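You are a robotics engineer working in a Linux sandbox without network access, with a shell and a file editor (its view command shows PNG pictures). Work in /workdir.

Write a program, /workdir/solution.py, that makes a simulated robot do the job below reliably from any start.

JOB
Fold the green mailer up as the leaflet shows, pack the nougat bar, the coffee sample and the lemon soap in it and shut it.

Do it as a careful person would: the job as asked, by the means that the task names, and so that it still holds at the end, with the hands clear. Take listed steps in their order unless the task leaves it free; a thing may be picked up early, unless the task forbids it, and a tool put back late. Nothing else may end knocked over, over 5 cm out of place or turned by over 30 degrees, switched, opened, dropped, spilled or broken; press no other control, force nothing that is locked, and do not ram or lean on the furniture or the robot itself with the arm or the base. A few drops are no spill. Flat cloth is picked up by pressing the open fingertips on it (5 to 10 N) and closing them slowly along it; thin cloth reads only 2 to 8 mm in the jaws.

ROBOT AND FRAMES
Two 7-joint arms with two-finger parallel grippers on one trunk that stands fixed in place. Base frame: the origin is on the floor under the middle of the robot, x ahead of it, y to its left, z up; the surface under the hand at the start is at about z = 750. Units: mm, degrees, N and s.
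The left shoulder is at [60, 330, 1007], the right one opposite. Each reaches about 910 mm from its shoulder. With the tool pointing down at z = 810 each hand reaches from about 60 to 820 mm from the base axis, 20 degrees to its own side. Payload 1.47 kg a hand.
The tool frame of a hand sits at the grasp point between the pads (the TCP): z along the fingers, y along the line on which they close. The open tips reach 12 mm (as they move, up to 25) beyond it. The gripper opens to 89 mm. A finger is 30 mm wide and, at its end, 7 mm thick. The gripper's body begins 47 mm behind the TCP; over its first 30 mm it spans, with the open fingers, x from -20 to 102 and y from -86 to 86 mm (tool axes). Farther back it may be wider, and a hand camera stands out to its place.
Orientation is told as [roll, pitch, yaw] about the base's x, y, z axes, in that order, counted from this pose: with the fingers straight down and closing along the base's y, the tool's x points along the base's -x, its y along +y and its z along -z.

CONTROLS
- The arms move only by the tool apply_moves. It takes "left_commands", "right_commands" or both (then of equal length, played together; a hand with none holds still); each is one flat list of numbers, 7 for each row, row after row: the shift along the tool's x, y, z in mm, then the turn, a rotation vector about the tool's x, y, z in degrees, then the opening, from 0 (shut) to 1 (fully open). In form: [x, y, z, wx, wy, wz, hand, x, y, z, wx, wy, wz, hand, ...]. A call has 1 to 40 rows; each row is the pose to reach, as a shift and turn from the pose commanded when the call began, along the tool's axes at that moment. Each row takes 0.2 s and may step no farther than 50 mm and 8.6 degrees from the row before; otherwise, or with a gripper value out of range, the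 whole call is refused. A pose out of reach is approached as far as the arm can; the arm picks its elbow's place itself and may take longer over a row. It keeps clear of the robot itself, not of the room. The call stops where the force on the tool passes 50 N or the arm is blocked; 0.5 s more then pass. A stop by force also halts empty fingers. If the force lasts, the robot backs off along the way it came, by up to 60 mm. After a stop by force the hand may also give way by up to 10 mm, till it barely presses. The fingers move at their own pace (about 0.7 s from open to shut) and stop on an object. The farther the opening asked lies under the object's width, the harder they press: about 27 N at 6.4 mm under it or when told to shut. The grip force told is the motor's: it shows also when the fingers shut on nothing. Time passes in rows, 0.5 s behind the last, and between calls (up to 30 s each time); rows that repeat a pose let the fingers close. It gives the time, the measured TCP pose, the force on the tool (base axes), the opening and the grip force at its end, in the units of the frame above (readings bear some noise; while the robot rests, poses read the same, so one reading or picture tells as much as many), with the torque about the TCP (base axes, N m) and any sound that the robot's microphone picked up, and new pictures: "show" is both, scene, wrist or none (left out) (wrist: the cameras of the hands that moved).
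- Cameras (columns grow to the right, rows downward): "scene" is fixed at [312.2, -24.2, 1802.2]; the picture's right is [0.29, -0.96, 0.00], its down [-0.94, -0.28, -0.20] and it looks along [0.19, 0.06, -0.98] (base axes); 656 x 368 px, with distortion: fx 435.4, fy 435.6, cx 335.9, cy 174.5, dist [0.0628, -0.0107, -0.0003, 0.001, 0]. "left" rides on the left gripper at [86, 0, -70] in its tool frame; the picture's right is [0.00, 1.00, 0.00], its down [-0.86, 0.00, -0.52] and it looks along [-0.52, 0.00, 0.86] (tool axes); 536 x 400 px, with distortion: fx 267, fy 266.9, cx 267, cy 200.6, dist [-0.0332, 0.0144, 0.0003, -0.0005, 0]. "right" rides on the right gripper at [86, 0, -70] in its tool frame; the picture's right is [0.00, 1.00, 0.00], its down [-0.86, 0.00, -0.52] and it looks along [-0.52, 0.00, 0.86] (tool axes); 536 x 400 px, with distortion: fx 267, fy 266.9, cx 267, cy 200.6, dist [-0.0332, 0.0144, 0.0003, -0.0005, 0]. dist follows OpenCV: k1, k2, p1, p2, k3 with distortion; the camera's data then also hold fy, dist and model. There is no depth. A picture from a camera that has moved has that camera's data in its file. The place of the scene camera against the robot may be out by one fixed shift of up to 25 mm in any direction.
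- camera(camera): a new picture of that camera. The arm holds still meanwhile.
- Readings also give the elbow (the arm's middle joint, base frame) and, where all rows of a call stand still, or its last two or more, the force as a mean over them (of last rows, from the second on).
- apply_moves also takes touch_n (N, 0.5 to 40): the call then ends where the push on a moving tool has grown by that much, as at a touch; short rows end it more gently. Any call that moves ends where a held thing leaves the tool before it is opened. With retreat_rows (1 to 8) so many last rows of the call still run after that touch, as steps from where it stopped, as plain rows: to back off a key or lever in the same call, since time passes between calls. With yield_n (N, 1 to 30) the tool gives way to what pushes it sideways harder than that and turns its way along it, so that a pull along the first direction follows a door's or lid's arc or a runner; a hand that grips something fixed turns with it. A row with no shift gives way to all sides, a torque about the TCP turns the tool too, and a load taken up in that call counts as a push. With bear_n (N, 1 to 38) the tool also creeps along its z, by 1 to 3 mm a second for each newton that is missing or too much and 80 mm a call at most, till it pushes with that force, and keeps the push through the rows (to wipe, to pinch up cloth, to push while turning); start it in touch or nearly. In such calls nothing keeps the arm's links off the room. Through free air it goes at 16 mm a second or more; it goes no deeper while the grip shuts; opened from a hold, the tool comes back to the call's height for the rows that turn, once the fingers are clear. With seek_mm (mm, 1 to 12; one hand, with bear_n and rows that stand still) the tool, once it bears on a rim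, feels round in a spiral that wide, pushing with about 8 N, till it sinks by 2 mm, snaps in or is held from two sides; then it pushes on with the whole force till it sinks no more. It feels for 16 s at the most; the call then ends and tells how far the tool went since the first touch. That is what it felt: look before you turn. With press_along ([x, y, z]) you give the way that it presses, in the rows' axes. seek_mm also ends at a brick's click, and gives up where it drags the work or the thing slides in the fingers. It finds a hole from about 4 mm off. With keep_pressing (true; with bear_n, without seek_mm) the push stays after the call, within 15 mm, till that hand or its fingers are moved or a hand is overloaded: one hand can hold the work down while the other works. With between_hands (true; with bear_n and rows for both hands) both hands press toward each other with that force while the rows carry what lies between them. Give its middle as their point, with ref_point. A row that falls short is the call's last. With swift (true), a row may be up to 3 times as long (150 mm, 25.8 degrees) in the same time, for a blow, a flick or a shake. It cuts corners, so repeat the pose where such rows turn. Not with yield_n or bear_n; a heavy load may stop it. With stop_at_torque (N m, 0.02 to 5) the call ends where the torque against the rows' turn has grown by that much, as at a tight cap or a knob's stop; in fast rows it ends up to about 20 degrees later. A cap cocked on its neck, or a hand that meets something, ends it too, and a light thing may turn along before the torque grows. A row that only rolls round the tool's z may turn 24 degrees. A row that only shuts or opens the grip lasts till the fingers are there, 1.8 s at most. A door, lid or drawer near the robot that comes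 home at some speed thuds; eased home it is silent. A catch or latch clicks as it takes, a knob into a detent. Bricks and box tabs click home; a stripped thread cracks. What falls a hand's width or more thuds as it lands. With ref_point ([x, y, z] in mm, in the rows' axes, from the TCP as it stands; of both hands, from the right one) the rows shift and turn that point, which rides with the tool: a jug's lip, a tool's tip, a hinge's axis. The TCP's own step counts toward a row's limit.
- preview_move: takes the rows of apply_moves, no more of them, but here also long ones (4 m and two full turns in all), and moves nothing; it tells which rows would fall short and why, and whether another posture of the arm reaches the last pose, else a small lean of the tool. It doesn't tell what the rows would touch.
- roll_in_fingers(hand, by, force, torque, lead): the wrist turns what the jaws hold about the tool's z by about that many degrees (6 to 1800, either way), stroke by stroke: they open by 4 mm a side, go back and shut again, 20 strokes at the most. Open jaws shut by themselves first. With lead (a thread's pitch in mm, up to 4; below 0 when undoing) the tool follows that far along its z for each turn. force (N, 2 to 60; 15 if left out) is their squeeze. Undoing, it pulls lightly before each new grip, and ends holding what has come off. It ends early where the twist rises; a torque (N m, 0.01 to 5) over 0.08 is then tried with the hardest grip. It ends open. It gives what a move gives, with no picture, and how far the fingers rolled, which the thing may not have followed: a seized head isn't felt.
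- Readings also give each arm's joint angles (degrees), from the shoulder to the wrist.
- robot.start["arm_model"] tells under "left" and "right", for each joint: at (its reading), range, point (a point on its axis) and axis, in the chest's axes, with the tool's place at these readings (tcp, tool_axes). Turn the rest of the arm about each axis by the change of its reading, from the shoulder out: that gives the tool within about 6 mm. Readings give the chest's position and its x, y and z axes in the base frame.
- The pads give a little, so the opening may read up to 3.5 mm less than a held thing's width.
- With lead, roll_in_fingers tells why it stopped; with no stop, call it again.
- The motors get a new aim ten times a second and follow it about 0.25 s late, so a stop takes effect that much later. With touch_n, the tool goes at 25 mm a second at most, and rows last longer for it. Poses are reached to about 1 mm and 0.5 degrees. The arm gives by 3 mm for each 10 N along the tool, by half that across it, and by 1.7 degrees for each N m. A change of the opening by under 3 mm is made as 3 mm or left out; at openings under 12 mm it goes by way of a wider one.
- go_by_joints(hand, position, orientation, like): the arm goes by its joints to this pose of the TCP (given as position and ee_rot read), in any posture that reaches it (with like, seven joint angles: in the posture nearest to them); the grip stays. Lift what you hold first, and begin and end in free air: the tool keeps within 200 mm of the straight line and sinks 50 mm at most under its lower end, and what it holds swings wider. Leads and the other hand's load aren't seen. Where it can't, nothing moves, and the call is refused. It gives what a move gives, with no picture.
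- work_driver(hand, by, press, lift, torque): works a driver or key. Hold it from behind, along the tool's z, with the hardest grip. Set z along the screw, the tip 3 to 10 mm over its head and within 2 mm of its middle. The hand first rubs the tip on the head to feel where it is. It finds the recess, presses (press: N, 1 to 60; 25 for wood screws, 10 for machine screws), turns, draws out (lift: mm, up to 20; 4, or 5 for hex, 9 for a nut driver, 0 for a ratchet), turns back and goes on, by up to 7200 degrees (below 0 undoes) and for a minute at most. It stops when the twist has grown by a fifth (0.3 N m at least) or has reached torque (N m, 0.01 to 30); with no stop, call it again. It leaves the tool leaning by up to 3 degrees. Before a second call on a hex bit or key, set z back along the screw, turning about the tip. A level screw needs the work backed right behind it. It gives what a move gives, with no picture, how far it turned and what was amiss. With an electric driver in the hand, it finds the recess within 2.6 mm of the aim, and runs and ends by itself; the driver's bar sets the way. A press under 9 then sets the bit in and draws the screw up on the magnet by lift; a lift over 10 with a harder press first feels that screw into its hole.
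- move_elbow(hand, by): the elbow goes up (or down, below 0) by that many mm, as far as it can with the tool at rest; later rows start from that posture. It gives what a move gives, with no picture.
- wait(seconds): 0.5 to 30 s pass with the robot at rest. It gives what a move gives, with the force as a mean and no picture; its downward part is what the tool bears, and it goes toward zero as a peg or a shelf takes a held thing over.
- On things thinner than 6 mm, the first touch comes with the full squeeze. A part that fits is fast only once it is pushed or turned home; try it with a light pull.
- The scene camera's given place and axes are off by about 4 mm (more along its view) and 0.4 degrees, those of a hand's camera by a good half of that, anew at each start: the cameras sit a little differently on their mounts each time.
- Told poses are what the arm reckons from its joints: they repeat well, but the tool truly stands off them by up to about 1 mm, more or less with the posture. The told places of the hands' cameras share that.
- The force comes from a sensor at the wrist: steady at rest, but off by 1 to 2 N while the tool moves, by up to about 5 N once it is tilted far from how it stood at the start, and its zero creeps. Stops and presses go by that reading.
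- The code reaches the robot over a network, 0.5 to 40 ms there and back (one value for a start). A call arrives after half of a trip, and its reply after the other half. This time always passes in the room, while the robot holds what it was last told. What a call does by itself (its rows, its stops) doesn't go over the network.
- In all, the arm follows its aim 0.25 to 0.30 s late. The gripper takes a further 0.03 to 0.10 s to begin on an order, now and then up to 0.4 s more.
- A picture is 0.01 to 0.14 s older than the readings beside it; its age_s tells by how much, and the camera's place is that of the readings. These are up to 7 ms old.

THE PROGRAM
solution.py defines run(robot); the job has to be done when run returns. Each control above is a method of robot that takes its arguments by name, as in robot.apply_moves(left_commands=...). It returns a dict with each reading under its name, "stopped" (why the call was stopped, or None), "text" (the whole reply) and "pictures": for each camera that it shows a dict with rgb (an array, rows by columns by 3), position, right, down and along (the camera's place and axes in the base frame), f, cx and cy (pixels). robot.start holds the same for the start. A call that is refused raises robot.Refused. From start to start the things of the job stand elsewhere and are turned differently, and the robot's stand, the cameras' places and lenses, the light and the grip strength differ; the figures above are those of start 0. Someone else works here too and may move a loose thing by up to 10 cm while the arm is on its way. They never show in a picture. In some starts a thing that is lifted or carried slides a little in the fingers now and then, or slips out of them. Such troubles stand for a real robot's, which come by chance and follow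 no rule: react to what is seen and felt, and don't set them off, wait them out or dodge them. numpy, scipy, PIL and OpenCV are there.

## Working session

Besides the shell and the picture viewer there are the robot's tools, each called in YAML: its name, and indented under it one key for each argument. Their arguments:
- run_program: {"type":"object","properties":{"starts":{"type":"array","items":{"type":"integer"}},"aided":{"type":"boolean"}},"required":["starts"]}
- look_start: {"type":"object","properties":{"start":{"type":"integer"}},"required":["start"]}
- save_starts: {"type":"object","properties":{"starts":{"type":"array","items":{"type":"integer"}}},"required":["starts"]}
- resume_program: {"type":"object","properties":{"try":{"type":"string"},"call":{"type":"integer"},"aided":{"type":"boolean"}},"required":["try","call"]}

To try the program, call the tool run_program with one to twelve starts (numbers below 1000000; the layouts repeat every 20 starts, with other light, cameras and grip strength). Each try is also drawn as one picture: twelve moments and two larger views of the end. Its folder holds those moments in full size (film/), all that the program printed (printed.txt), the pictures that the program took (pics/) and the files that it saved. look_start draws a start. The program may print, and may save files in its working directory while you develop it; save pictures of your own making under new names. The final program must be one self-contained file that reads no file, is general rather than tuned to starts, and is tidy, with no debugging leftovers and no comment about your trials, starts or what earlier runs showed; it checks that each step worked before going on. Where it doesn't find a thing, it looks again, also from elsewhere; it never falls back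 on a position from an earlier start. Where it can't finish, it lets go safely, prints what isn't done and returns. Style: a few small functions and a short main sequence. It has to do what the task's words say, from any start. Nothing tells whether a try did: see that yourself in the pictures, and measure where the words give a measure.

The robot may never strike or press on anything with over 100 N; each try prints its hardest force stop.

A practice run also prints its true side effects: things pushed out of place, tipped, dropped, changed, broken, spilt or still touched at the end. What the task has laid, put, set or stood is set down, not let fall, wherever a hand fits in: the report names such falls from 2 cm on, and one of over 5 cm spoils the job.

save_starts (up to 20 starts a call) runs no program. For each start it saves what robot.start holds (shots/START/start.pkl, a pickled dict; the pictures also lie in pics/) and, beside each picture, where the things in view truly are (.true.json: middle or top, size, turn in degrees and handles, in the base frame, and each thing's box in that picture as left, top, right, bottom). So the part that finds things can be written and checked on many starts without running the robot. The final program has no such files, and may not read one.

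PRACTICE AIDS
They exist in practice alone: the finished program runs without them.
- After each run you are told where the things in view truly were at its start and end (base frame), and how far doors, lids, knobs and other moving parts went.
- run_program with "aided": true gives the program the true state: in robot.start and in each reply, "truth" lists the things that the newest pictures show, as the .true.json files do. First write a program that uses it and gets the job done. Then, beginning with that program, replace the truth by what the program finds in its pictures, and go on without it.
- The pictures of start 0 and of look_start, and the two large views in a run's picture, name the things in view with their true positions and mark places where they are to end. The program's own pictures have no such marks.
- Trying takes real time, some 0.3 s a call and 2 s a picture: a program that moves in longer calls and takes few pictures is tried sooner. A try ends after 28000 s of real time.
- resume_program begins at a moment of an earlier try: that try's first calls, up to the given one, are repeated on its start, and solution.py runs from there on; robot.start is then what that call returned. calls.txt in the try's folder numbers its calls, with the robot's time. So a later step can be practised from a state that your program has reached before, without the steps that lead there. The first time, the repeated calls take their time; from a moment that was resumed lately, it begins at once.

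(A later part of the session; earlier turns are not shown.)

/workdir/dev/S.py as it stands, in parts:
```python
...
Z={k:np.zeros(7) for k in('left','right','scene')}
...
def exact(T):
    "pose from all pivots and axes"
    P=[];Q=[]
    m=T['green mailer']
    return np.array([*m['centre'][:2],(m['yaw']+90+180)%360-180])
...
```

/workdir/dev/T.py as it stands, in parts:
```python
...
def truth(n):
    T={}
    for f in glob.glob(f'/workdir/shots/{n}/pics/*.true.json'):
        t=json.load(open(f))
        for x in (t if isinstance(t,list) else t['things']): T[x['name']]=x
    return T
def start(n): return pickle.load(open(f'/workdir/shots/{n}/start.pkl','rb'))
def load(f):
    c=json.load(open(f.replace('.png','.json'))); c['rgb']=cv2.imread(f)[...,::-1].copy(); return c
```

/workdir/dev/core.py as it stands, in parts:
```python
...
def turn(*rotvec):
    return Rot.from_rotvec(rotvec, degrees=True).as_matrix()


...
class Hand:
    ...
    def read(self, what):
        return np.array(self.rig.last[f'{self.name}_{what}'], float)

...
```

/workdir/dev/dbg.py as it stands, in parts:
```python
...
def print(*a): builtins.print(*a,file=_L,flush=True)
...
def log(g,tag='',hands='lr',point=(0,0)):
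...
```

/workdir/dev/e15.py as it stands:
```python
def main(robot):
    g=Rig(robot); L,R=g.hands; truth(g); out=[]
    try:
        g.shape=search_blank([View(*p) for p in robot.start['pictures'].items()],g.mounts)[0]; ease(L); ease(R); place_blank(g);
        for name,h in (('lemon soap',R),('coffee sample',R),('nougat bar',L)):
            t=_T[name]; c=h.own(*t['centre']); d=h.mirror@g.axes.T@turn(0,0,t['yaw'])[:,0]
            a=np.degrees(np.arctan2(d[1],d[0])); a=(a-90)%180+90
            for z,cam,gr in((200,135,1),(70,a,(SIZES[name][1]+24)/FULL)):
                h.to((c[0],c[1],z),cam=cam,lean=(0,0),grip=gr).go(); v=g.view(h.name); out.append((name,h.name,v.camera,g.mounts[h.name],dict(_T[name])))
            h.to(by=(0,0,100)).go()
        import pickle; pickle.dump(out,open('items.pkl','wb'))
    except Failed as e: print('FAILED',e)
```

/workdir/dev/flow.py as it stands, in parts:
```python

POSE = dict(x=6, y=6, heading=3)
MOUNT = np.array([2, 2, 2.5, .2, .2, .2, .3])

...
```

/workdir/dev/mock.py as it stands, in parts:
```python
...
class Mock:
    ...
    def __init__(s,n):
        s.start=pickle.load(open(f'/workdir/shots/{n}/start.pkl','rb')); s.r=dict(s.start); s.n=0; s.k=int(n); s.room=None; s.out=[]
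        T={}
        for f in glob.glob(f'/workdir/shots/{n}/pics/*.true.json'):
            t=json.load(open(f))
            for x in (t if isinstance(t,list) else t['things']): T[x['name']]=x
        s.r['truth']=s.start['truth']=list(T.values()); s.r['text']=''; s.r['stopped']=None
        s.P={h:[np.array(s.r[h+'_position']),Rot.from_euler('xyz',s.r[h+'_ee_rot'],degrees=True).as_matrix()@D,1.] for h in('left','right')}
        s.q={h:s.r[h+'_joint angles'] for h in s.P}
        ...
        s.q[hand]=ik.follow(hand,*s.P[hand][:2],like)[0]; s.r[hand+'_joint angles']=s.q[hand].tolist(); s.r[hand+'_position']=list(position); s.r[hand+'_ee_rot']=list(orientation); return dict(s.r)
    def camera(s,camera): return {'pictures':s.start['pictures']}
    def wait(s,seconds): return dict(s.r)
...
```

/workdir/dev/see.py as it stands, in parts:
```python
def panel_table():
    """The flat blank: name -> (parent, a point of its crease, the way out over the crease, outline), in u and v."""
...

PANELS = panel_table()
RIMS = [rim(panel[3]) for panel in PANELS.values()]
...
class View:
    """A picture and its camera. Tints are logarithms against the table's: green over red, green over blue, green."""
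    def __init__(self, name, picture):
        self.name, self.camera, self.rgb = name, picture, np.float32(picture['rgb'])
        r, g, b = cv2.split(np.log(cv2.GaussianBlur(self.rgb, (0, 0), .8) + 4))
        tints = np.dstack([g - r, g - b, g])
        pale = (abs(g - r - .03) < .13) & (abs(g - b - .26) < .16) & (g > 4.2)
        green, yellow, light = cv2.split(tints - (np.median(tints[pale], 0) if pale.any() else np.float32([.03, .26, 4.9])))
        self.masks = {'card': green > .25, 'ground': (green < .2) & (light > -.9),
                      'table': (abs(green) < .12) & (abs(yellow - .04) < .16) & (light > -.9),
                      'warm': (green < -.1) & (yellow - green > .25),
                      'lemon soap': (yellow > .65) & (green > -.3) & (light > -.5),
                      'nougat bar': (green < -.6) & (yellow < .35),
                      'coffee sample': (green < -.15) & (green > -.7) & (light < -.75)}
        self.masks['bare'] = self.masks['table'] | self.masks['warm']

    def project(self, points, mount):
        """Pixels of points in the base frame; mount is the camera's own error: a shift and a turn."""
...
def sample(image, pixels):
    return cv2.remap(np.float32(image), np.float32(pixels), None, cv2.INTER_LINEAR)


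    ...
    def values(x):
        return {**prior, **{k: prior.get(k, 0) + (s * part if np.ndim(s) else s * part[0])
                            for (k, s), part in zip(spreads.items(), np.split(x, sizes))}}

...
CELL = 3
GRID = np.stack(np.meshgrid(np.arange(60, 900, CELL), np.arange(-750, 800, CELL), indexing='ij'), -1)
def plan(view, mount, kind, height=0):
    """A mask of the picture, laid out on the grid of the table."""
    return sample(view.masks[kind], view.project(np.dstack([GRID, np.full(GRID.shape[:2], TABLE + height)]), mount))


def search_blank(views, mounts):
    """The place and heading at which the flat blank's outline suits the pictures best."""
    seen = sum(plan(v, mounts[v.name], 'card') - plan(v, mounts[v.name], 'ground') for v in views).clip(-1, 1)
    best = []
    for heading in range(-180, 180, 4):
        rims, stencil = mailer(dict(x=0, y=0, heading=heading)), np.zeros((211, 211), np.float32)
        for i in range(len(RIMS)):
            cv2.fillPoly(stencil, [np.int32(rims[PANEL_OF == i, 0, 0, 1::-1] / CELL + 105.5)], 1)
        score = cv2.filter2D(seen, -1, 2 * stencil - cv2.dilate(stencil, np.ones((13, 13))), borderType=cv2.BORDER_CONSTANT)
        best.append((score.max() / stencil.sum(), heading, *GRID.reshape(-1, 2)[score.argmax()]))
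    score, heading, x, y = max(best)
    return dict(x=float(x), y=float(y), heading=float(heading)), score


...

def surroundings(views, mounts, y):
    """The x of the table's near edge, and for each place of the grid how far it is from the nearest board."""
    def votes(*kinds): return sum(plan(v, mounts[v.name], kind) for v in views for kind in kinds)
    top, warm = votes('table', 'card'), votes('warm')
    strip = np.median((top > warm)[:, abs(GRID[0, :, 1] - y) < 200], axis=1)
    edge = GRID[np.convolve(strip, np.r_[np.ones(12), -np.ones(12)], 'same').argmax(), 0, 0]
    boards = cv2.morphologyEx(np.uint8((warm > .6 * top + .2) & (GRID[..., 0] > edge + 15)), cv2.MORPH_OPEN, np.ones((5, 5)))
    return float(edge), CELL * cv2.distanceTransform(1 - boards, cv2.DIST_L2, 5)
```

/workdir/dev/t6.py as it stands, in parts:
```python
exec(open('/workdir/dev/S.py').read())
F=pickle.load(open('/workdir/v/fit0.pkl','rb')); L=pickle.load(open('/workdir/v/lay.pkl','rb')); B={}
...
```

View /workdir/v/a.png

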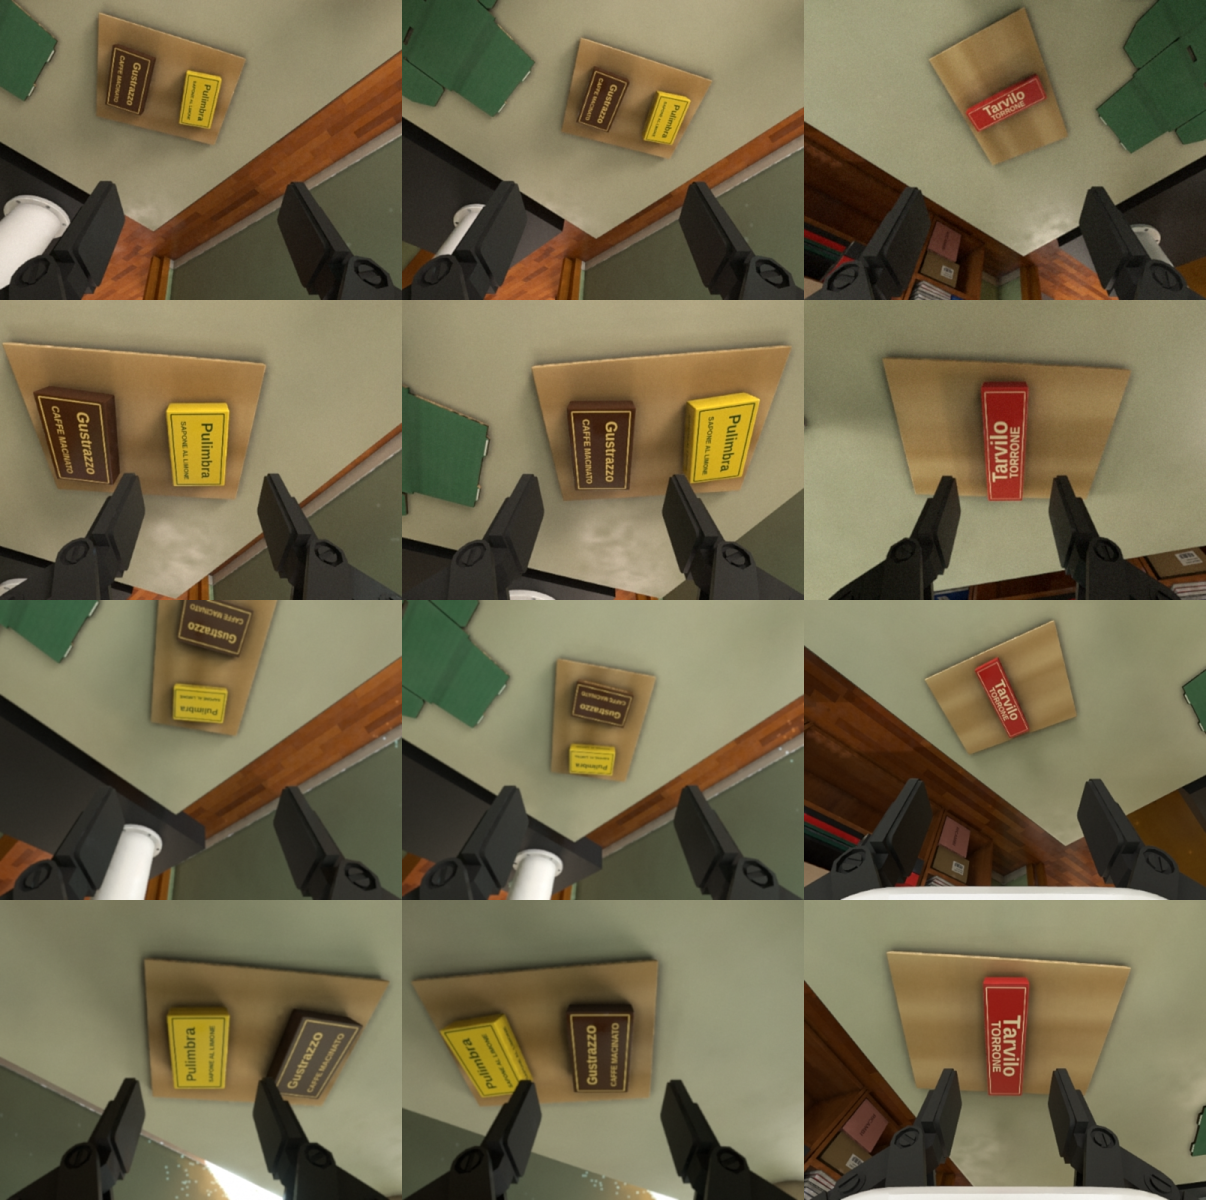

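save_starts:
  starts: [20,21,22,23,24,25,26,27,28,29,30,31,32,33,34,35,36,37,38,39]

```text
shots/20: start.pkl, pics/000_scene.true.json, pics/000_right.true.json, pics/000_left.true.json
shots/21: start.pkl, pics/000_scene.true.json, pics/000_right.true.json, pics/000_left.true.json
shots/22: start.pkl, pics/000_scene.true.json, pics/000_right.true.json, pics/000_left.true.json
shots/23: start.pkl, pics/000_scene.true.json, pics/000_right.true.json, pics/000_left.true.json
shots/24: start.pkl, pics/000_scene.true.json, pics/000_right.true.json, pics/000_left.true.json
shots/25: start.pkl, pics/000_scene.true.json, pics/000_right.true.json, pics/000_left.true.json
shots/26: start.pkl, pics/000_scene.true.json, pics/000_right.true.json, pics/000_left.true.json
shots/27: start.pkl, pics/000_scene.true.json, pics/000_right.true.json, pics/000_left.true.json
shots/28: start.pkl, pics/000_scene.true.json, pics/000_right.true.json, pics/000_left.true.json
shots/29: start.pkl, pics/000_scene.true.json, pics/000_right.true.json, pics/000_left.true.json
shots/30: start.pkl, pics/000_scene.true.json, pics/000_right.true.json, pics/000_left.true.json
shots/31: start.pkl, pics/000_scene.true.json, pics/000_right.true.json, pics/000_left.true.json
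shots/32: start.pkl, pics/000_scene.true.json, pics/000_right.true.json, pics/000_left.true.json
shots/33: start.pkl, pics/000_scene.true.json, pics/000_right.true.json, pics/000_left.true.json
shots/34: start.pkl, pics/000_scene.true.json, pics/000_right.true.json, pics/000_left.true.json
shots/35: start.pkl, pics/000_scene.true.json, pics/000_right.true.json, pics/000_left.true.json
shots/36: start.pkl, pics/000_scene.true.json, pics/000_right.true.json, pics/000_left.true.json
shots/37: start.pkl, pics/000_scene.true.json, pics/000_right.true.json, pics/000_left.true.json
shots/38: start.pkl, pics/000_scene.true.json, pics/000_right.true.json, pics/000_left.true.json
shots/39: start.pkl, pics/000_scene.true.json, pics/000_right.true.json, pics/000_left.true.json
```

```bash
cd /workdir && cat dev/S.py; python3 -c "
import json;t=json.load(open('shots/3/pics/000_right.true.json'));print([x for x in (t if isinstance(t,list) else t['things']) if 'coffee' in x['name'] or 'board' in x['name']])"
```

```text
for f in ('T','core'): exec(open(f'/workdir/dev/{f}.py').read())
TABLE=750.
exec(open('/workdir/dev/see.py').read())
Z={k:np.zeros(7) for k in('left','right','scene')}
MS=np.array([2,2,2.5,.2,.2,.2,1])
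def exact(T):
    "pose from all pivots and axes"
    P=[];Q=[]
    m=T['green mailer']
    return np.array([*m['centre'][:2],(m['yaw']+90+180)%360-180])
def draw(v,s,scale=1):
    im=cv2.resize(np.uint8(v.rgb[...,::-1]),None,fx=scale,fy=scale); r=mailer(s); p=v.project(r,s.get(v.name,Z['left']))
    for i in range(len(RIMS)): cv2.polylines(im,[np.int32(((p[PANEL_OF==i,1,0]+.5)*scale-.5)*8)],True,(0,160,255),1,cv2.LINE_AA,3)
    for q in match_edges(v,s.get(v.name,Z['left']),r,3)[3]: cv2.circle(im,np.int32((q+.5)*scale),1,(255,0,255),-1)
    return im
[{'name': 'coffee sample', 'centre': [548.0, -242.0, 767.0], 'size': [75.0, 48.0, 18.0], 'yaw': -128.0, 'tilt': 0, 'foot_top_z': [758.0, 776.0], 'box': [165, 162, 228, 217]}, {'name': 'right sample board', 'centre': [585.0, -267.0, 754.0], 'size': [130.0, 180.0, 8.0], 'yaw': -124.0, 'tilt': 0, 'foot_top_z': [750.0, 758.0], 'box': [128, 139, 251, 261]}]
```

```bash
cd /workdir && cat dev/T.py; cat > dev/t7.py <<'E'
exec(open('/workdir/dev/S.py').read())
import matplotlib; matplotlib.use('Agg'); import matplotlib.pyplot as plt
def tints(v):
    r,g,b=cv2.split(np.log(cv2.GaussianBlur(v.rgb,(0,0),.8)+4)); t=np.dstack([g-r,g-b,g])
    pale=(abs(g-r-.03)<.13)&(abs(g-b-.26)<.16)&(g>4.2); return t-np.median(t[pale],0)
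def pts(t,z,shrink):
    a=np.random.uniform(-1,1,(300,2))*(np.array(t['size'][:2])/2-shrink); return np.c_[a,0*a[:,0]]@turn(0,0,t['yaw']).T+[*t['centre'][:2],z]
D={k:[] for k in('coffee sample','nougat bar','lemon soap','board')}; ref=[]
for n in range(40):
    S=start(n); T=truth(n)
    for c in('left','right'):
        v=View(c,S['pictures'][c]); t=tints(v)
        for k in D:
            o=T.get(k if k!='board' else c+' sample board')
            if not o: continue
            P=pts(o,o['foot_top_z'][1],4)
            if k=='board':
                for j in('coffee sample','nougat bar','lemon soap'):
                    if j in T:
                        for z in(758,776):
                            Q=v.camera['position']+(P-v.camera['position'])*((z-v.camera['position'][2])/(758-v.camera['position'][2]))
                            q=(Q-T[j]['centre'])@turn(0,0,T[j]['yaw']); P=P[(abs(q[:,:2])>np.array(T[j]['size'][:2])/2+4).any(1)]
            px=v.project(P,Z[c]); ok=(px>3).all(1)&(px[:,0]<532)&(px[:,1]<235)
            if ok.sum()>100: D[k].append(sample(t,px[ok][None])[0][:100])
fig,ax=plt.subplots(1,3,figsize=(16,6))
for k,c in zip(D,('k','r','gold','c')):
    X=np.vstack(D[k]); print(k,len(D[k]))
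    for a,(i,j) in zip(ax,((0,1),(0,2),(1,2))): a.plot(X[:,i],X[:,j],'.',ms=1.5,c=c); a.grid(True); a.set_xlabel('gyl'[i]); a.set_ylabel('gyl'[j])
plt.tight_layout(); plt.savefig('/workdir/v/a.png',dpi=80)
E
python3 dev/t7.py
```

```text
import json,glob,sys,cv2,pickle,numpy as np
np.set_printoptions(suppress=True,precision=2,linewidth=200)
def truth(n):
    T={}
    for f in glob.glob(f'/workdir/shots/{n}/pics/*.true.json'):
        t=json.load(open(f))
        for x in (t if isinstance(t,list) else t['things']): T[x['name']]=x
    return T
def start(n): return pickle.load(open(f'/workdir/shots/{n}/start.pkl','rb'))
def load(f):
    c=json.load(open(f.replace('.png','.json'))); c['rgb']=cv2.imread(f)[...,::-1].copy(); return cTraceback (most recent call last):
  File "/workdir/dev/t7.py", line 2, in <module>
    import matplotlib; matplotlib.use('Agg'); import matplotlib.pyplot as plt
    ^^^^^^^^^^^^^^^^^
ModuleNotFoundError: No module named 'matplotlib'
```

View /workdir/v/a.png

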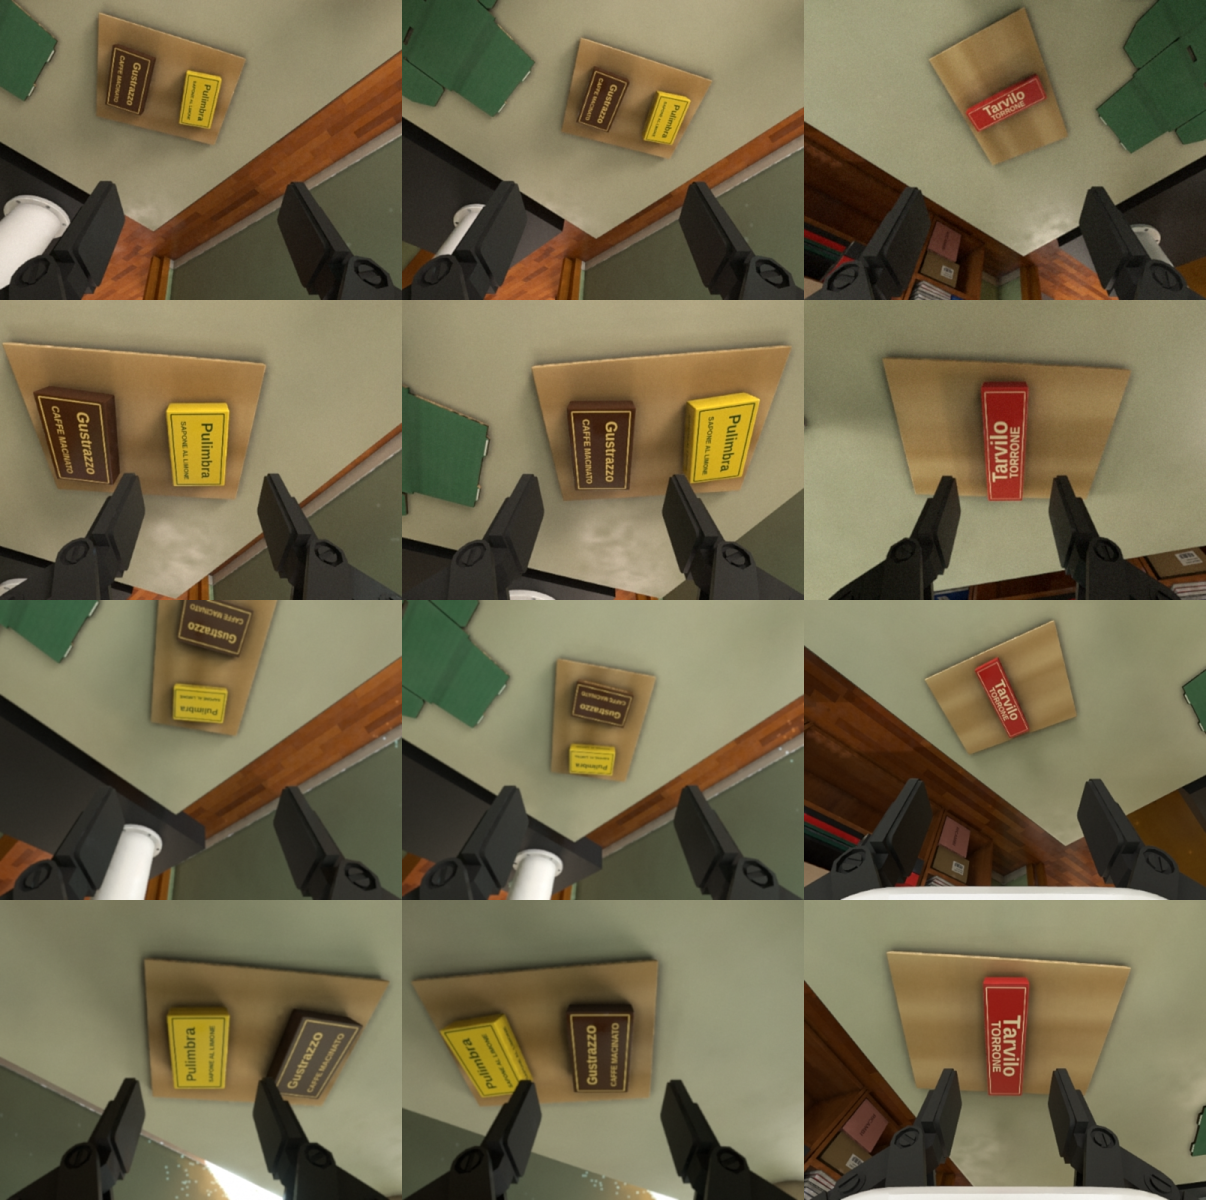

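```bash
cd /workdir && python3 - <<'E'
s=open('dev/t7.py').read().replace("import matplotlib; matplotlib.use('Agg'); import matplotlib.pyplot as plt\n","")
s=s[:s.index("fig,ax")]+'''
ims=[]; rng=[(-1.6,.4),(-.6,1.4),(-2,.6)]
for i,j in((0,1),(0,2),(1,2)):
    im=np.full((400,400,3),255,np.uint8)
    f=lambda x,y:(np.int32((x-rng[i][0])/(rng[i][1]-rng[i][0])*399).clip(0,399),np.int32(399-(y-rng[j][0])/(rng[j][1]-rng[j][0])*399).clip(0,399))
    for t in np.arange(-2,1.5,.5):
        a,b=f(np.array(t),np.array(t)); im[:,a]=220; im[b]=220; cv2.putText(im,str(t),(int(a),395),0,.35,(0,0,0)); cv2.putText(im,str(t),(0,int(b)),0,.35,(0,0,0))
    for k,c in zip(D,((0,0,0),(0,0,255),(0,200,230),(255,160,0))):
        X=np.vstack(D[k]); a,b=f(X[:,i],X[:,j]); im[b,a]=c
    cv2.putText(im,'x='+'gyl'[i]+' y='+'gyl'[j],(40,15),0,.5,(0,0,0)); ims.append(im)
cv2.imwrite('/workdir/v/a.png',np.hstack(ims)); print({k:len(D[k]) for k in D}); pickle.dump(D,open('/workdir/v/tints.pkl','wb'))
'''
open('dev/t7.py','w').write(s)
E
python3 dev/t7.py
```

```text
{'coffee sample': 38, 'nougat bar': 35, 'lemon soap': 41, 'board': 24}
```

View /workdir/v/a.png

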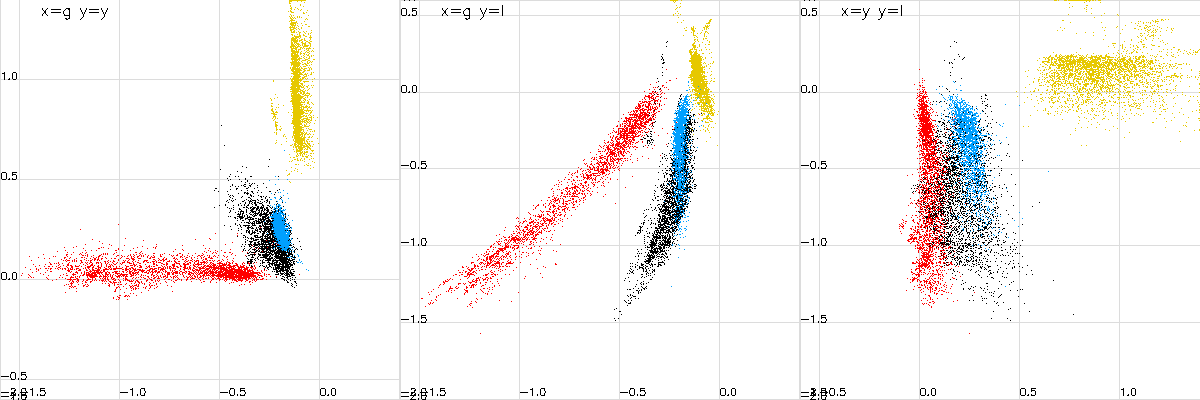

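```bash
cd /workdir && python3 - <<'E'
s=open('dev/see.py').read()
a=s.index("def search_blank("); b=s.index("def surroundings(")
s=s[:a]+'''def best_match(seen, outlines, headings):
    """Score, x, y and heading at which outlines in u and v stand out best from a map's surroundings."""
    found = []
    for heading in headings:
        corners = [np.array(o) @ turn(0, 0, heading - 90)[1::-1, :2].T / CELL for o in outlines]
        middle = int(max(abs(c).max() for c in corners)) + 5
        stencil = np.zeros((2 * middle + 1,) * 2, np.float32)
        for c in corners:
            cv2.fillPoly(stencil, [np.int32(8 * (c + middle))], 1, shift=3)
        ring = cv2.dilate(stencil, np.ones((7, 7))) - stencil
        score = cv2.filter2D(seen, -1, stencil / stencil.sum() - ring / ring.sum(), borderType=cv2.BORDER_REPLICATE)
        found.append((score.max(), *GRID.reshape(-1, 2)[score.argmax()], heading))
    return [float(x) for x in max(found)]


def search_blank(views, mounts):
    """The pose that suits the flat blank best, and how well."""
    seen = sum(plan(v, mounts[v.name], 'card') - plan(v, mounts[v.name], 'ground') for v in views).clip(-1, 1)
    score, *pose = best_match(seen / 2, [panel[3] for panel in PANELS.values()], range(-180, 180, 4))
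    return dict(zip(POSE, pose)), score


SIZES = {'lemon soap': (68, 44), 'coffee sample': (75, 48), 'nougat bar': (105, 32)}


def search_item(view, mount, name, height=17):
    """Score, x, y and the heading of its length, for an item whose middle is at about this height."""
    seen = cv2.morphologyEx(plan(view, mount, name, height), cv2.MORPH_CLOSE, np.ones((3, 3)))
    v, u = np.array(SIZES[name]) / 2 - 1
    return best_match(seen, [[(-u, -v), (u, -v), (u, v), (-u, v)]], range(0, 180, 3))


'''+s[b:]
s=s.replace("""'lemon soap': (yellow > .65) & (green > -.3) & (light > -.5),""","""'lemon soap': (yellow > .55) & (green > -.3) & (light > -.6),""")
s=s.replace("""(green < -.6) & (yellow < .35),""","""(green < -.33) & (yellow < -.25 * green),""")
s=s.replace("""(green < -.15) & (green > -.7) & (light < -.75)}""","""(green < -.1) & (green > -.6) & (light < 2 * green) & (light + 2 * yellow + 2 * green < -.65)}""")
s=s.replace("PANELS = panel_table()","POSE = dict(x=6, y=6, heading=3)\nPANELS = panel_table()")
open('dev/see.py','w').write(s)
s=open('dev/flow.py').read().replace("POSE = dict(x=6, y=6, heading=3)\n","")
open('dev/flow.py','w').write(s)
E
cat > dev/t8.py <<'E'
exec(open('/workdir/dev/S.py').read())
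import time, multiprocessing as mp
def err(f,t): 
    d=turn(0,0,t['yaw'])[:2,:2].T@(np.array(f[1:3])-t['centre'][:2]); return (*d,(f[3]-t['yaw']+90)%180-90)
def job(n):
    S=start(n); T=truth(n); out=[]; V=[View(c,S['pictures'][c]) for c in('left','right','scene')]
    for v in V[:2]:
        for k in SIZES:
            f=search_item(v,Z[v.name],k); t=T.get(k); vis=False
            if t: px=v.project(np.array([t['centre']]),Z[v.name])[0]; vis=30<px[0]<506 and 20<px[1]<230
            out.append((n,v.name[0],k,vis,f[0],*(err(f,t) if t else (999,)*3)))
    p,sc=search_blank(V,Z); e=np.array(list(p.values()))-exact(T)
    return out,(n,round(sc,2),*np.round(e))
with mp.Pool(2) as P: R=P.map(job,range(40))
print('blank',[r[1] for r in R if max(abs(np.array(r[1][2:])))>9], 'min score',min(r[1][1] for r in R))
for k in SIZES:
    X=[o for r in R for o in r[0] if o[2]==k]
    good=np.array([o[4:] for o in X if np.hypot(*o[5:7])<15]); print(k,len(good),'scores',np.sort(good[:,0])[[0,1,2,4,8,len(good)//2]],'err',abs(good[:,1:]).max(0),good[:,1:].std(0))
    print('  false',np.sort([o[4] for o in X if np.hypot(*o[5:7])>=15])[-6:],'missed',[(o[0],o[1],round(o[4],2)) for o in X if o[3] and np.hypot(*o[5:7])>=15])
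for r in('063_start15','063_start13'):
    for name,hn,cam,m,t in pickle.load(open(f'/workdir/runs/{r}/items.pkl','rb')):
        f=search_item(View(hn,cam),m,name); print(name[:3],np.round([f[0],*err(f,t)],2),end=' ')
E
time python3 dev/t8.py
```

```text
blank [] min score 0.76
lemon soap 51 scores [0.01 0.02 0.06 0.71 0.76 0.87] err [ 9.23 12.43 62.  ] [ 3.92  4.31 12.17]
  false [0.1  0.2  0.2  0.31 0.32 0.61] missed []
coffee sample 28 scores [0.58 0.58 0.58 0.59 0.62 0.67] err [14.65 12.44 21.  ] [7.1  6.04 5.86]
  false [0.66 0.69 0.69 0.74 0.75 0.75] missed [(1, 'r', 0.58), (3, 'r', 0.65), (6, 'r', 0.56), (7, 'r', 0.59), (17, 'r', 0.6), (18, 'r', 0.69), (21, 'r', 0.66), (27, 'r', 0.61), (37, 'r', 0.63), (38, 'r', 0.63), (39, 'r', 0.61)]
nougat bar 37 scores [0.53 0.58 0.59 0.61 0.71 0.77] err [10.75 12.49  8.  ] [4.24 3.57 3.47]
  false [0.28 0.35 0.36 0.5  0.5  0.67] missed [(14, 'l', 0.67)]
lem [ 0.85  1.1  -1.95 -1.  ] lem [ 0.83  1.1  -1.95 -4.  ] cof [ 0.79 -2.6  -3.2  -4.  ] cof [ 0.72  1.39 -1.75 -4.  ] nou [ 0.88 -0.37 -2.2  -4.  ] nou [ 0.85 -6.99 -1.09 -1.  ] lem [0.84 1.21 2.92 1.  ] lem [ 0.89 -4.99  0.36  1.  ] cof [0.8  1.91 1.17 1.  ] cof [ 0.65  8.59  0.53 -2.  ] nou [ 0.89  3.16 -0.02 -3.  ] nou [0.85 6.02 0.9  0.  ] 
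real	1m55.536s
user	3m33.763s
sys	0m4.117s
```

```bash
cd /workdir && cat dev/core.py dev/geo.py dev/dbg.py dev/B
```

```text
import re

import cv2
import numpy as np
from scipy.spatial.transform import Rotation as Rot

UP = np.array([0., 0., 1.])
DOWN_AXES = np.diag([-1., 1., -1.])
FULL = 88.8
TABLE = 750.


class Failed(Exception):
    """A step that could not be done."""


def turn(*rotvec):
    return Rot.from_rotvec(rotvec, degrees=True).as_matrix()


def attitude(A):
    """Heading of the camera side and lean of the top, for tool axes in a hand's own frame."""
    top = -A[:, 2]
    lean = top[:2] * np.degrees(np.arccos(min(1, top[2]))) / max(np.hypot(*top[:2]), 1e-9)
    x = turn(lean[1], -lean[0], 0) @ A[:, 0]
    return np.degrees(np.arctan2(x[1], x[0])), lean


def tilted(cam, *turns):
    """The cam and lean of a tool that points down and is then turned by each rotation vector in order."""
    A = turn(0, 0, cam) @ np.diag([1., -1., -1.])
    for rotvec in turns:
        A = turn(*rotvec) @ A
    heading, lean = attitude(A)
    return dict(cam=cam + (heading - cam + 180) % 360 - 180, lean=list(lean))


def tip_length(grip):
    """How far the fingertips reach beyond the TCP."""
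    return np.interp(grip * FULL, [0, 8, 18, 31, 44, 58, 71.3, 80, 89],
                     [24.5, 25, 25.2, 24.8, 23.8, 21.6, 18.4, 15.7, 12])


def on_tip(point, grip):
    """Tool coordinates of a fingertip point: (x, which finger: -1, 1, or 0 for midway)."""
    return np.array([point[0], point[1] * (grip * FULL / 2 + 3.2), tip_length(grip)])


class Hand:
    """One arm, steered in the mailer's frame (u to the hand's own side, v toward the lid, z above the table).

    A pose is a place for a point of the fingertips, the heading of the camera side (0 outward, 90 toward
    the lid), the lean of the tool's top toward u and v, and the grip.
    """

    def __init__(self, rig, name):
        self.rig, self.name, self.side = rig, name, 1 if name == 'right' else -1
        self.mirror = np.diag([self.side, 1., 1.])
        self.flip = np.diag([1., self.side, 1.])
        self.grip = min(1., self.read('opening') / FULL)
        self.rows, self.aim, self.unsure, self.holding = [], None, True, False

    def read(self, what):
        return np.array(self.rig.last[f'{self.name}_{what}'], float)

    def pose(self):
        return self.read('position'), Rot.from_euler('xyz', self.read('ee_rot'), degrees=True).as_matrix() @ DOWN_AXES

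    def own(self, x, y, z=TABLE):
        """A point of the base frame in this hand's frame."""
        return self.mirror @ self.rig.axes.T @ ([x, y, z] - self.rig.origin)

    def force(self):
        return self.mirror @ self.rig.axes.T @ self.read('ft_force')

    def find_aim(self):
        """After a stop or a press, reckons the commanded pose: where the hand would stand without its load."""
        p, R = self.pose()
        force = R.T @ self.read('ft_force')
        self.unsure = np.linalg.norm(force) > 3
        self.aim = p - self.unsure * R @ (force * [.15, .15, .3]), R

    def state(self, p, R, grip, point):
        A = self.mirror @ self.rig.axes.T @ R @ self.flip
        at = self.mirror @ self.rig.axes.T @ (p - self.rig.origin) + A @ on_tip(point, grip)
        cam, lean = attitude(A)
        cut = -70 - self.side * self.rig.shape['heading']
        return np.r_[at, (cam - cut) % 360 + cut, lean]

    def tip(self, point=(0, 0)):
        return self.state(*self.pose(), self.read('opening') / FULL, point)[:3]

    def placed(self, q, grip, point):
        A = turn(-q[5], q[4], 0) @ turn(0, 0, q[3]) @ np.diag([1., -1., -1.])
        p = q[:3] - A @ on_tip(point, grip)
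        return self.rig.origin + self.rig.axes @ self.mirror @ p, self.rig.axes @ self.mirror @ A @ self.flip

    def to(self, at=None, by=(0, 0, 0), cam=None, lean=None, grip=None, point=(0, 0), step=35, swing=7.5, rows=1):
        """Queues a straight move; what is left out stays as it is."""
        if self.unsure and not self.rows:
            self.find_aim()
        p, R, grip0 = self.rows[-1] if self.rows else (*self.aim, self.grip)
        grip = grip0 if grip is None else grip
        a = self.state(p, R, grip0, point)
        b = a.copy()
        for i, x in enumerate([*(at or [None] * 3), cam, *(lean or [None] * 2)]):
            b[i] = a[i] if x is None else x
        b[:3] += by
        angle = np.linalg.norm(b[3:] - a[3:])
        n = int(np.ceil(max(rows, np.linalg.norm(b[:3] - a[:3]) / step, angle / swing) - 1e-6))
        for k in np.arange(1, n + 1) / n:
            between = grip0 + k * (grip - grip0)
            self.rows.append((*self.placed(a + k * (b - a), between, point), between))
        return self

    def go(self, press=None, **options):
        if press is not None:
            options['press_along'] = (self.aim[1].T @ self.rig.axes @ self.mirror @ press / np.linalg.norm(press)).tolist()
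        return self.rig.play(**options)

    def bridge(self, row):
        """Three rows from where the hand stopped to a row of its way."""
        (p0, R0), (p, R, grip) = self.aim, row
        rest = Rot.from_matrix(R0.T @ R).as_rotvec(degrees=True)
        return [(p0 + k * (p - p0), R0 @ turn(*k * rest), grip) for k in (1 / 3, 2 / 3, 1)]

    def commands(self, rows):
        p0, R0 = self.aim
        return [float(x) for p, R, grip in rows
                for x in (*R0.T @ (p - p0), *Rot.from_matrix(R0.T @ R).as_rotvec(degrees=True), np.clip(grip, 0, 1))]


class Rig:
    """Both hands and the mailer's frame."""

    def __init__(self, robot):
        self.robot, self.last, self.clicks = robot, robot.start, 0
        self.shape = dict(x=450., y=0., heading=0.)
        self.mounts = {name: np.r_[np.zeros(6), .5] for name in ('left', 'right', 'scene')}
        self.left, self.right = Hand(self, 'left'), Hand(self, 'right')
        self.hands = self.left, self.right

    @property
    def origin(self):
        return np.array([self.shape['x'], self.shape['y'], TABLE])

    @property
    def axes(self):
        return turn(0, 0, self.shape['heading'] - 90)

    def view(self, camera):
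        return View(camera, self.robot.camera(camera=camera)['pictures'][camera])

    def play(self, **options):
        """Runs the queued rows of both hands; tells why they ended early, if they did."""
        todo = {h: h.rows for h in self.hands if h.rows}
        n, i = max(map(len, todo.values())), 0
        for h in todo:
            todo[h], h.rows = h.rows + h.rows[-1:] * (n - len(h.rows)), []
        while i < n:
            rows = {h: todo[h][i:i + 40] for h in todo}
            self.last = self.robot.apply_moves(**{h.name + '_commands': h.commands(rows[h]) for h in rows}, **options)
            self.clicks += self.last['text'].count('click')
            why = self.last['stopped'] or ('out of reach' if 'out of reach' in self.last['text'] else None)
            for h in rows:
                *h.aim, h.grip = rows[h][-1]
                if why or 'bear_n' in options or h.unsure:
                    h.find_aim()
                    h.unsure |= 'keep_pressing' in options
            if why and 'left the tool' in why and not any(h.holding for h in rows):
                i += int(re.search(r'row (\d+)', why).group(1))
                todo = {h: h.bridge(todo[h][min(i, n) - 1]) + todo[h][i:] for h in todo}
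                n, i = max(map(len, todo.values())), 0
            elif why:
                return why
            else:
                i += 40
from scipy.spatial import cKDTree
def tipz(op): return float(np.interp(op,[0,8,18,31,44,58,71.3,80,89],[24.5,25,25.2,24.8,23.8,21.6,18.4,15.7,12]))
def _box(x,y,z,s=7):
    g=[np.linspace(a,c,max(2,int(abs(c-a)/s)+1)) for a,c in(x,y,z)]
    G=np.stack(np.meshgrid(*g,indexing='ij'),-1); m=np.ones(G.shape[:3],bool); m[1:-1,1:-1,1:-1]=False
    return G[m]
_GC={}
def gripper_points(op):
    op=round(op/4)*4
    if op in _GC: return _GC[op]
    t=tipz(op); h=op/2; P=[]
    ey,ez=np.interp(op,[0,44,89],[52,72,86]),np.interp(op,[0,44,89],[-38,-50,-68])
    for s in(1,-1):
        P+=[_box((-15,15),(s*h,s*(h+6.5)),(t-12,t),4),_box((-15,15),(s*h,s*(h+12.5)),(t-38,t-12),5),_box((-15,15),(s*h,s*(h+16)),(t-52,t-38))]
        for k in np.linspace(0,1,8): P.append(np.array([[x,s*((h+16)*(1-k)+ey*k),(t-44)*(1-k)+ez*k] for x in(-7,7)]))
        for k in np.linspace(0,1,6): P.append(np.array([[x,s*(50*(1-k)+ey*k),-85*(1-k)+ez*k] for x in(-7,7)]))
    for z in np.arange(-44,-151,-9):
        k=(-z-44)/106; P.append(_box((-22-16*k,30+8*k),(-54+8*k*k,54-8*k*k),(z,z)) if z==-44 else _box((-22-16*k,30+8*k),(-54+8*k*k,54-8*k*k),(z,z-1),9))
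    a=np.linspace(0,2*np.pi,28)
    for z in np.arange(-150,-290,-12): r=39 if z>-190 else 48; P.append(np.c_[r*np.cos(a),r*np.sin(a),z+0*a])
    P+=[_box((72,108),(-16,16),(-100,-62)),_box((-55,-25),(-28,28),(-120,-84)),np.linspace([38,0,-122],[80,0,-92],8)]
    _GC[op]=np.vstack(P); return _GC[op]
def cloud(p,R,g): return p+gripper_points(g*88.8)@R.T
def gap(a,c):
    return cKDTree(cloud(*a)).query(cloud(*c),distance_upper_bound=80)[0].min()

# ---- dev only
import builtins
np.set_printoptions(suppress=True,linewidth=200)
_L=open('log.txt','w')
def print(*a): builtins.print(*a,file=_L,flush=True)
_T={}
def truth(g):
    for t in g.last.get('truth',[]): _T[t['name']]=t
    return {t['name'] for t in g.last.get('truth',[])}
def true_frame(g):
    truth(g); m=_T['green mailer']; g.shape.update(x=m['centre'][0],y=m['centre'][1],heading=(m['yaw']+270)%360-180)
def ang(n): return _T['green mailer '+n]['now']
def f3(a,d=0): return ' '.join(f'{x:.{d}f}' for x in a)
def log(g,tag='',hands='lr',point=(0,0)):
    r=g.last; o=f'{tag:8s}{r["clock"]:.0f}s'; seen=truth(g)
    for h in g.hands:
        if h.name[0] in hands: o+=f' |{h.name[0]} {f3(h.tip(point),1)} F {f3(h.force(),1)}'
    d=gap(*[(*h.pose(),h.read('opening')/FULL) for h in g.hands])
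    if d<25: o+=f' GAP{d:.0f}'
    o+=' | '+' '.join(''.join(w[0] for w in k[13:].split())+f'={t["now"]:.0f}'+('' if k in seen else '?') for k,t in sorted(_T.items()) if 'now' in t and abs(t['now'])>1.5)
    m=_T.get('green mailer')
    if m:
        c=g.axes.T@(np.array(m['centre'])-g.origin); y=(m['yaw']+90-g.shape['heading']+180)%360-180
        if np.hypot(*c[:2])>1.5 or abs(y)>.9 or m['tilt']>.9 or c[2]>2.5: o+=f' BOX {f3(c)} y{y:.0f} t{m["tilt"]:.0f}'
    if r.get('stopped'): o+=' STOP:'+r['stopped'][11:60].replace('the force on the tool changed by as much as was asked','touch')
    print(o,' '.join(l for l in r['text'].split('\n') if 'reach' in l or 'sound' in l or 'clear' in l or 'heard' in l)[:200])
def snap(g,c='scene'):
    r=g.robot.camera(camera=c)
    if 'truth' in r: g.last['truth']=r['truth']; truth(g)
    return r
def wait(g,s): g.last=g.robot.wait(seconds=s)
class Abort(Exception): pass
def run(robot):
    try: main(robot)
    except Abort: pass
_play=Rig.play
def _play2(g,**k):
    w=_play(g,**k); truth(g)
    if w and 'changed by as much' not in w:
        import sys; f=sys._getframe(1)
        while f.f_code.co_name in('go',): f=f.f_back
        print('!!',f.f_code.co_name,f.f_lineno,g.last['clock'],w[:90],[l for l in g.last['text'].split('\n') if 'reach' in l or 'joint angles' in l]); log(g,'abort'); snap(g,'left'); snap(g,'right'); raise Abort
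    return w
Rig.play=_play2
def tabs(g,h,t):
    s=h.name
    a=[_T.get('green mailer '+n,{}).get('now',0) for n in(s+' outer wall',s+' wall top',s+' inner wall','front wall','back wall',s+' front ear',s+' back ear')]
    c=np.radians(np.cumsum(a[:3])); L=np.array([58.2,6.6,58.4])
    print(t,f3(h.tip(),1),'F',f3(h.force(),1),'op',h.read('opening'),h.read('finger_force'),a,'tab %.2f %.2f'%(93.2+L@np.cos(c),1.5+L@np.sin(c)),'CLICK'*g.last['text'].count('click'))
def look(g,tag,h,point=(0,0)):
    s=truth(g); w='green mailer '+h.name+' lid wing'
    if not _T: return
    m=_T['green mailer']; c=g.axes.T@(np.array(m['centre'])-g.origin); y=(m['yaw']+90-g.shape['heading']+180)%360-180
    o=' '.join(''.join(w[0] for w in k[13:].split())+f'={t["now"]:.0f}'+('' if k in s else '?') for k,t in sorted(_T.items()) if 'now' in t and ('lid' in k or 'tuck' in k or 'front wall' in k or 'back wall' in k))
    print(tag,f'{g.last["clock"]:.0f}s',f3(h.tip(point)),'F',f3(h.force(),1),'op',h.read('opening'),o,'BOX',f3(c),f'y{y:.0f} t{m["tilt"]}',' '.join(l for l in g.last['text'].split('\n') if 'heard' in l))

def _view(g,c): return View(c,snap(g,c)['pictures'][c])
Rig.view=_view
def short(k): return ''.join(w[0] for w in k.split())
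TN={'front':'front wall','back':'back wall','tuck':'tuck flap'}
for _s in('left','right'): TN.update({_s+' outer':_s+' outer wall',_s+' inner':_s+' inner wall',_s+' top':_s+' wall top',_s+' wing':_s+' lid wing'})
def seen(g,tag,doubt,count,ratio):
    m=_T.get('green mailer'); s=g.shape; o=f'SEE {tag} {g.last["clock"]:.0f}s n{count} r{ratio:.3f} at {s["x"]:.0f} {s["y"]:.0f} {s["heading"]:.1f}'
    if m: o+=f' err {s["x"]-m["centre"][0]:.1f} {s["y"]-m["centre"][1]:.1f} {(s["heading"]-m["yaw"]+90)%360-180:.1f}'
    o+=f' sd {doubt["x"]:.1f} {doubt["y"]:.1f} |'
    for k in doubt:
        if k in PANELS:
            t=_T.get('green mailer '+TN.get(k,k)); o+=f' {short(k)}={s[k]:.0f}~{doubt[k]:.0f}'+(f'({t["now"]:.0f})' if t else '')
    print(o); _SH.append((g.last['clock'],dict(s),dict(g.mounts))); import pickle; pickle.dump(_SH,open('shapes.pkl','wb'))
_SH=[]
#!/bin/bash
cd /workdir; cat dev/core.py dev/geo.py dev/dbg.py $(for f in "$@"; do echo dev/$f.py; done) > solution.py; python3 -m py_compile solution.py
```

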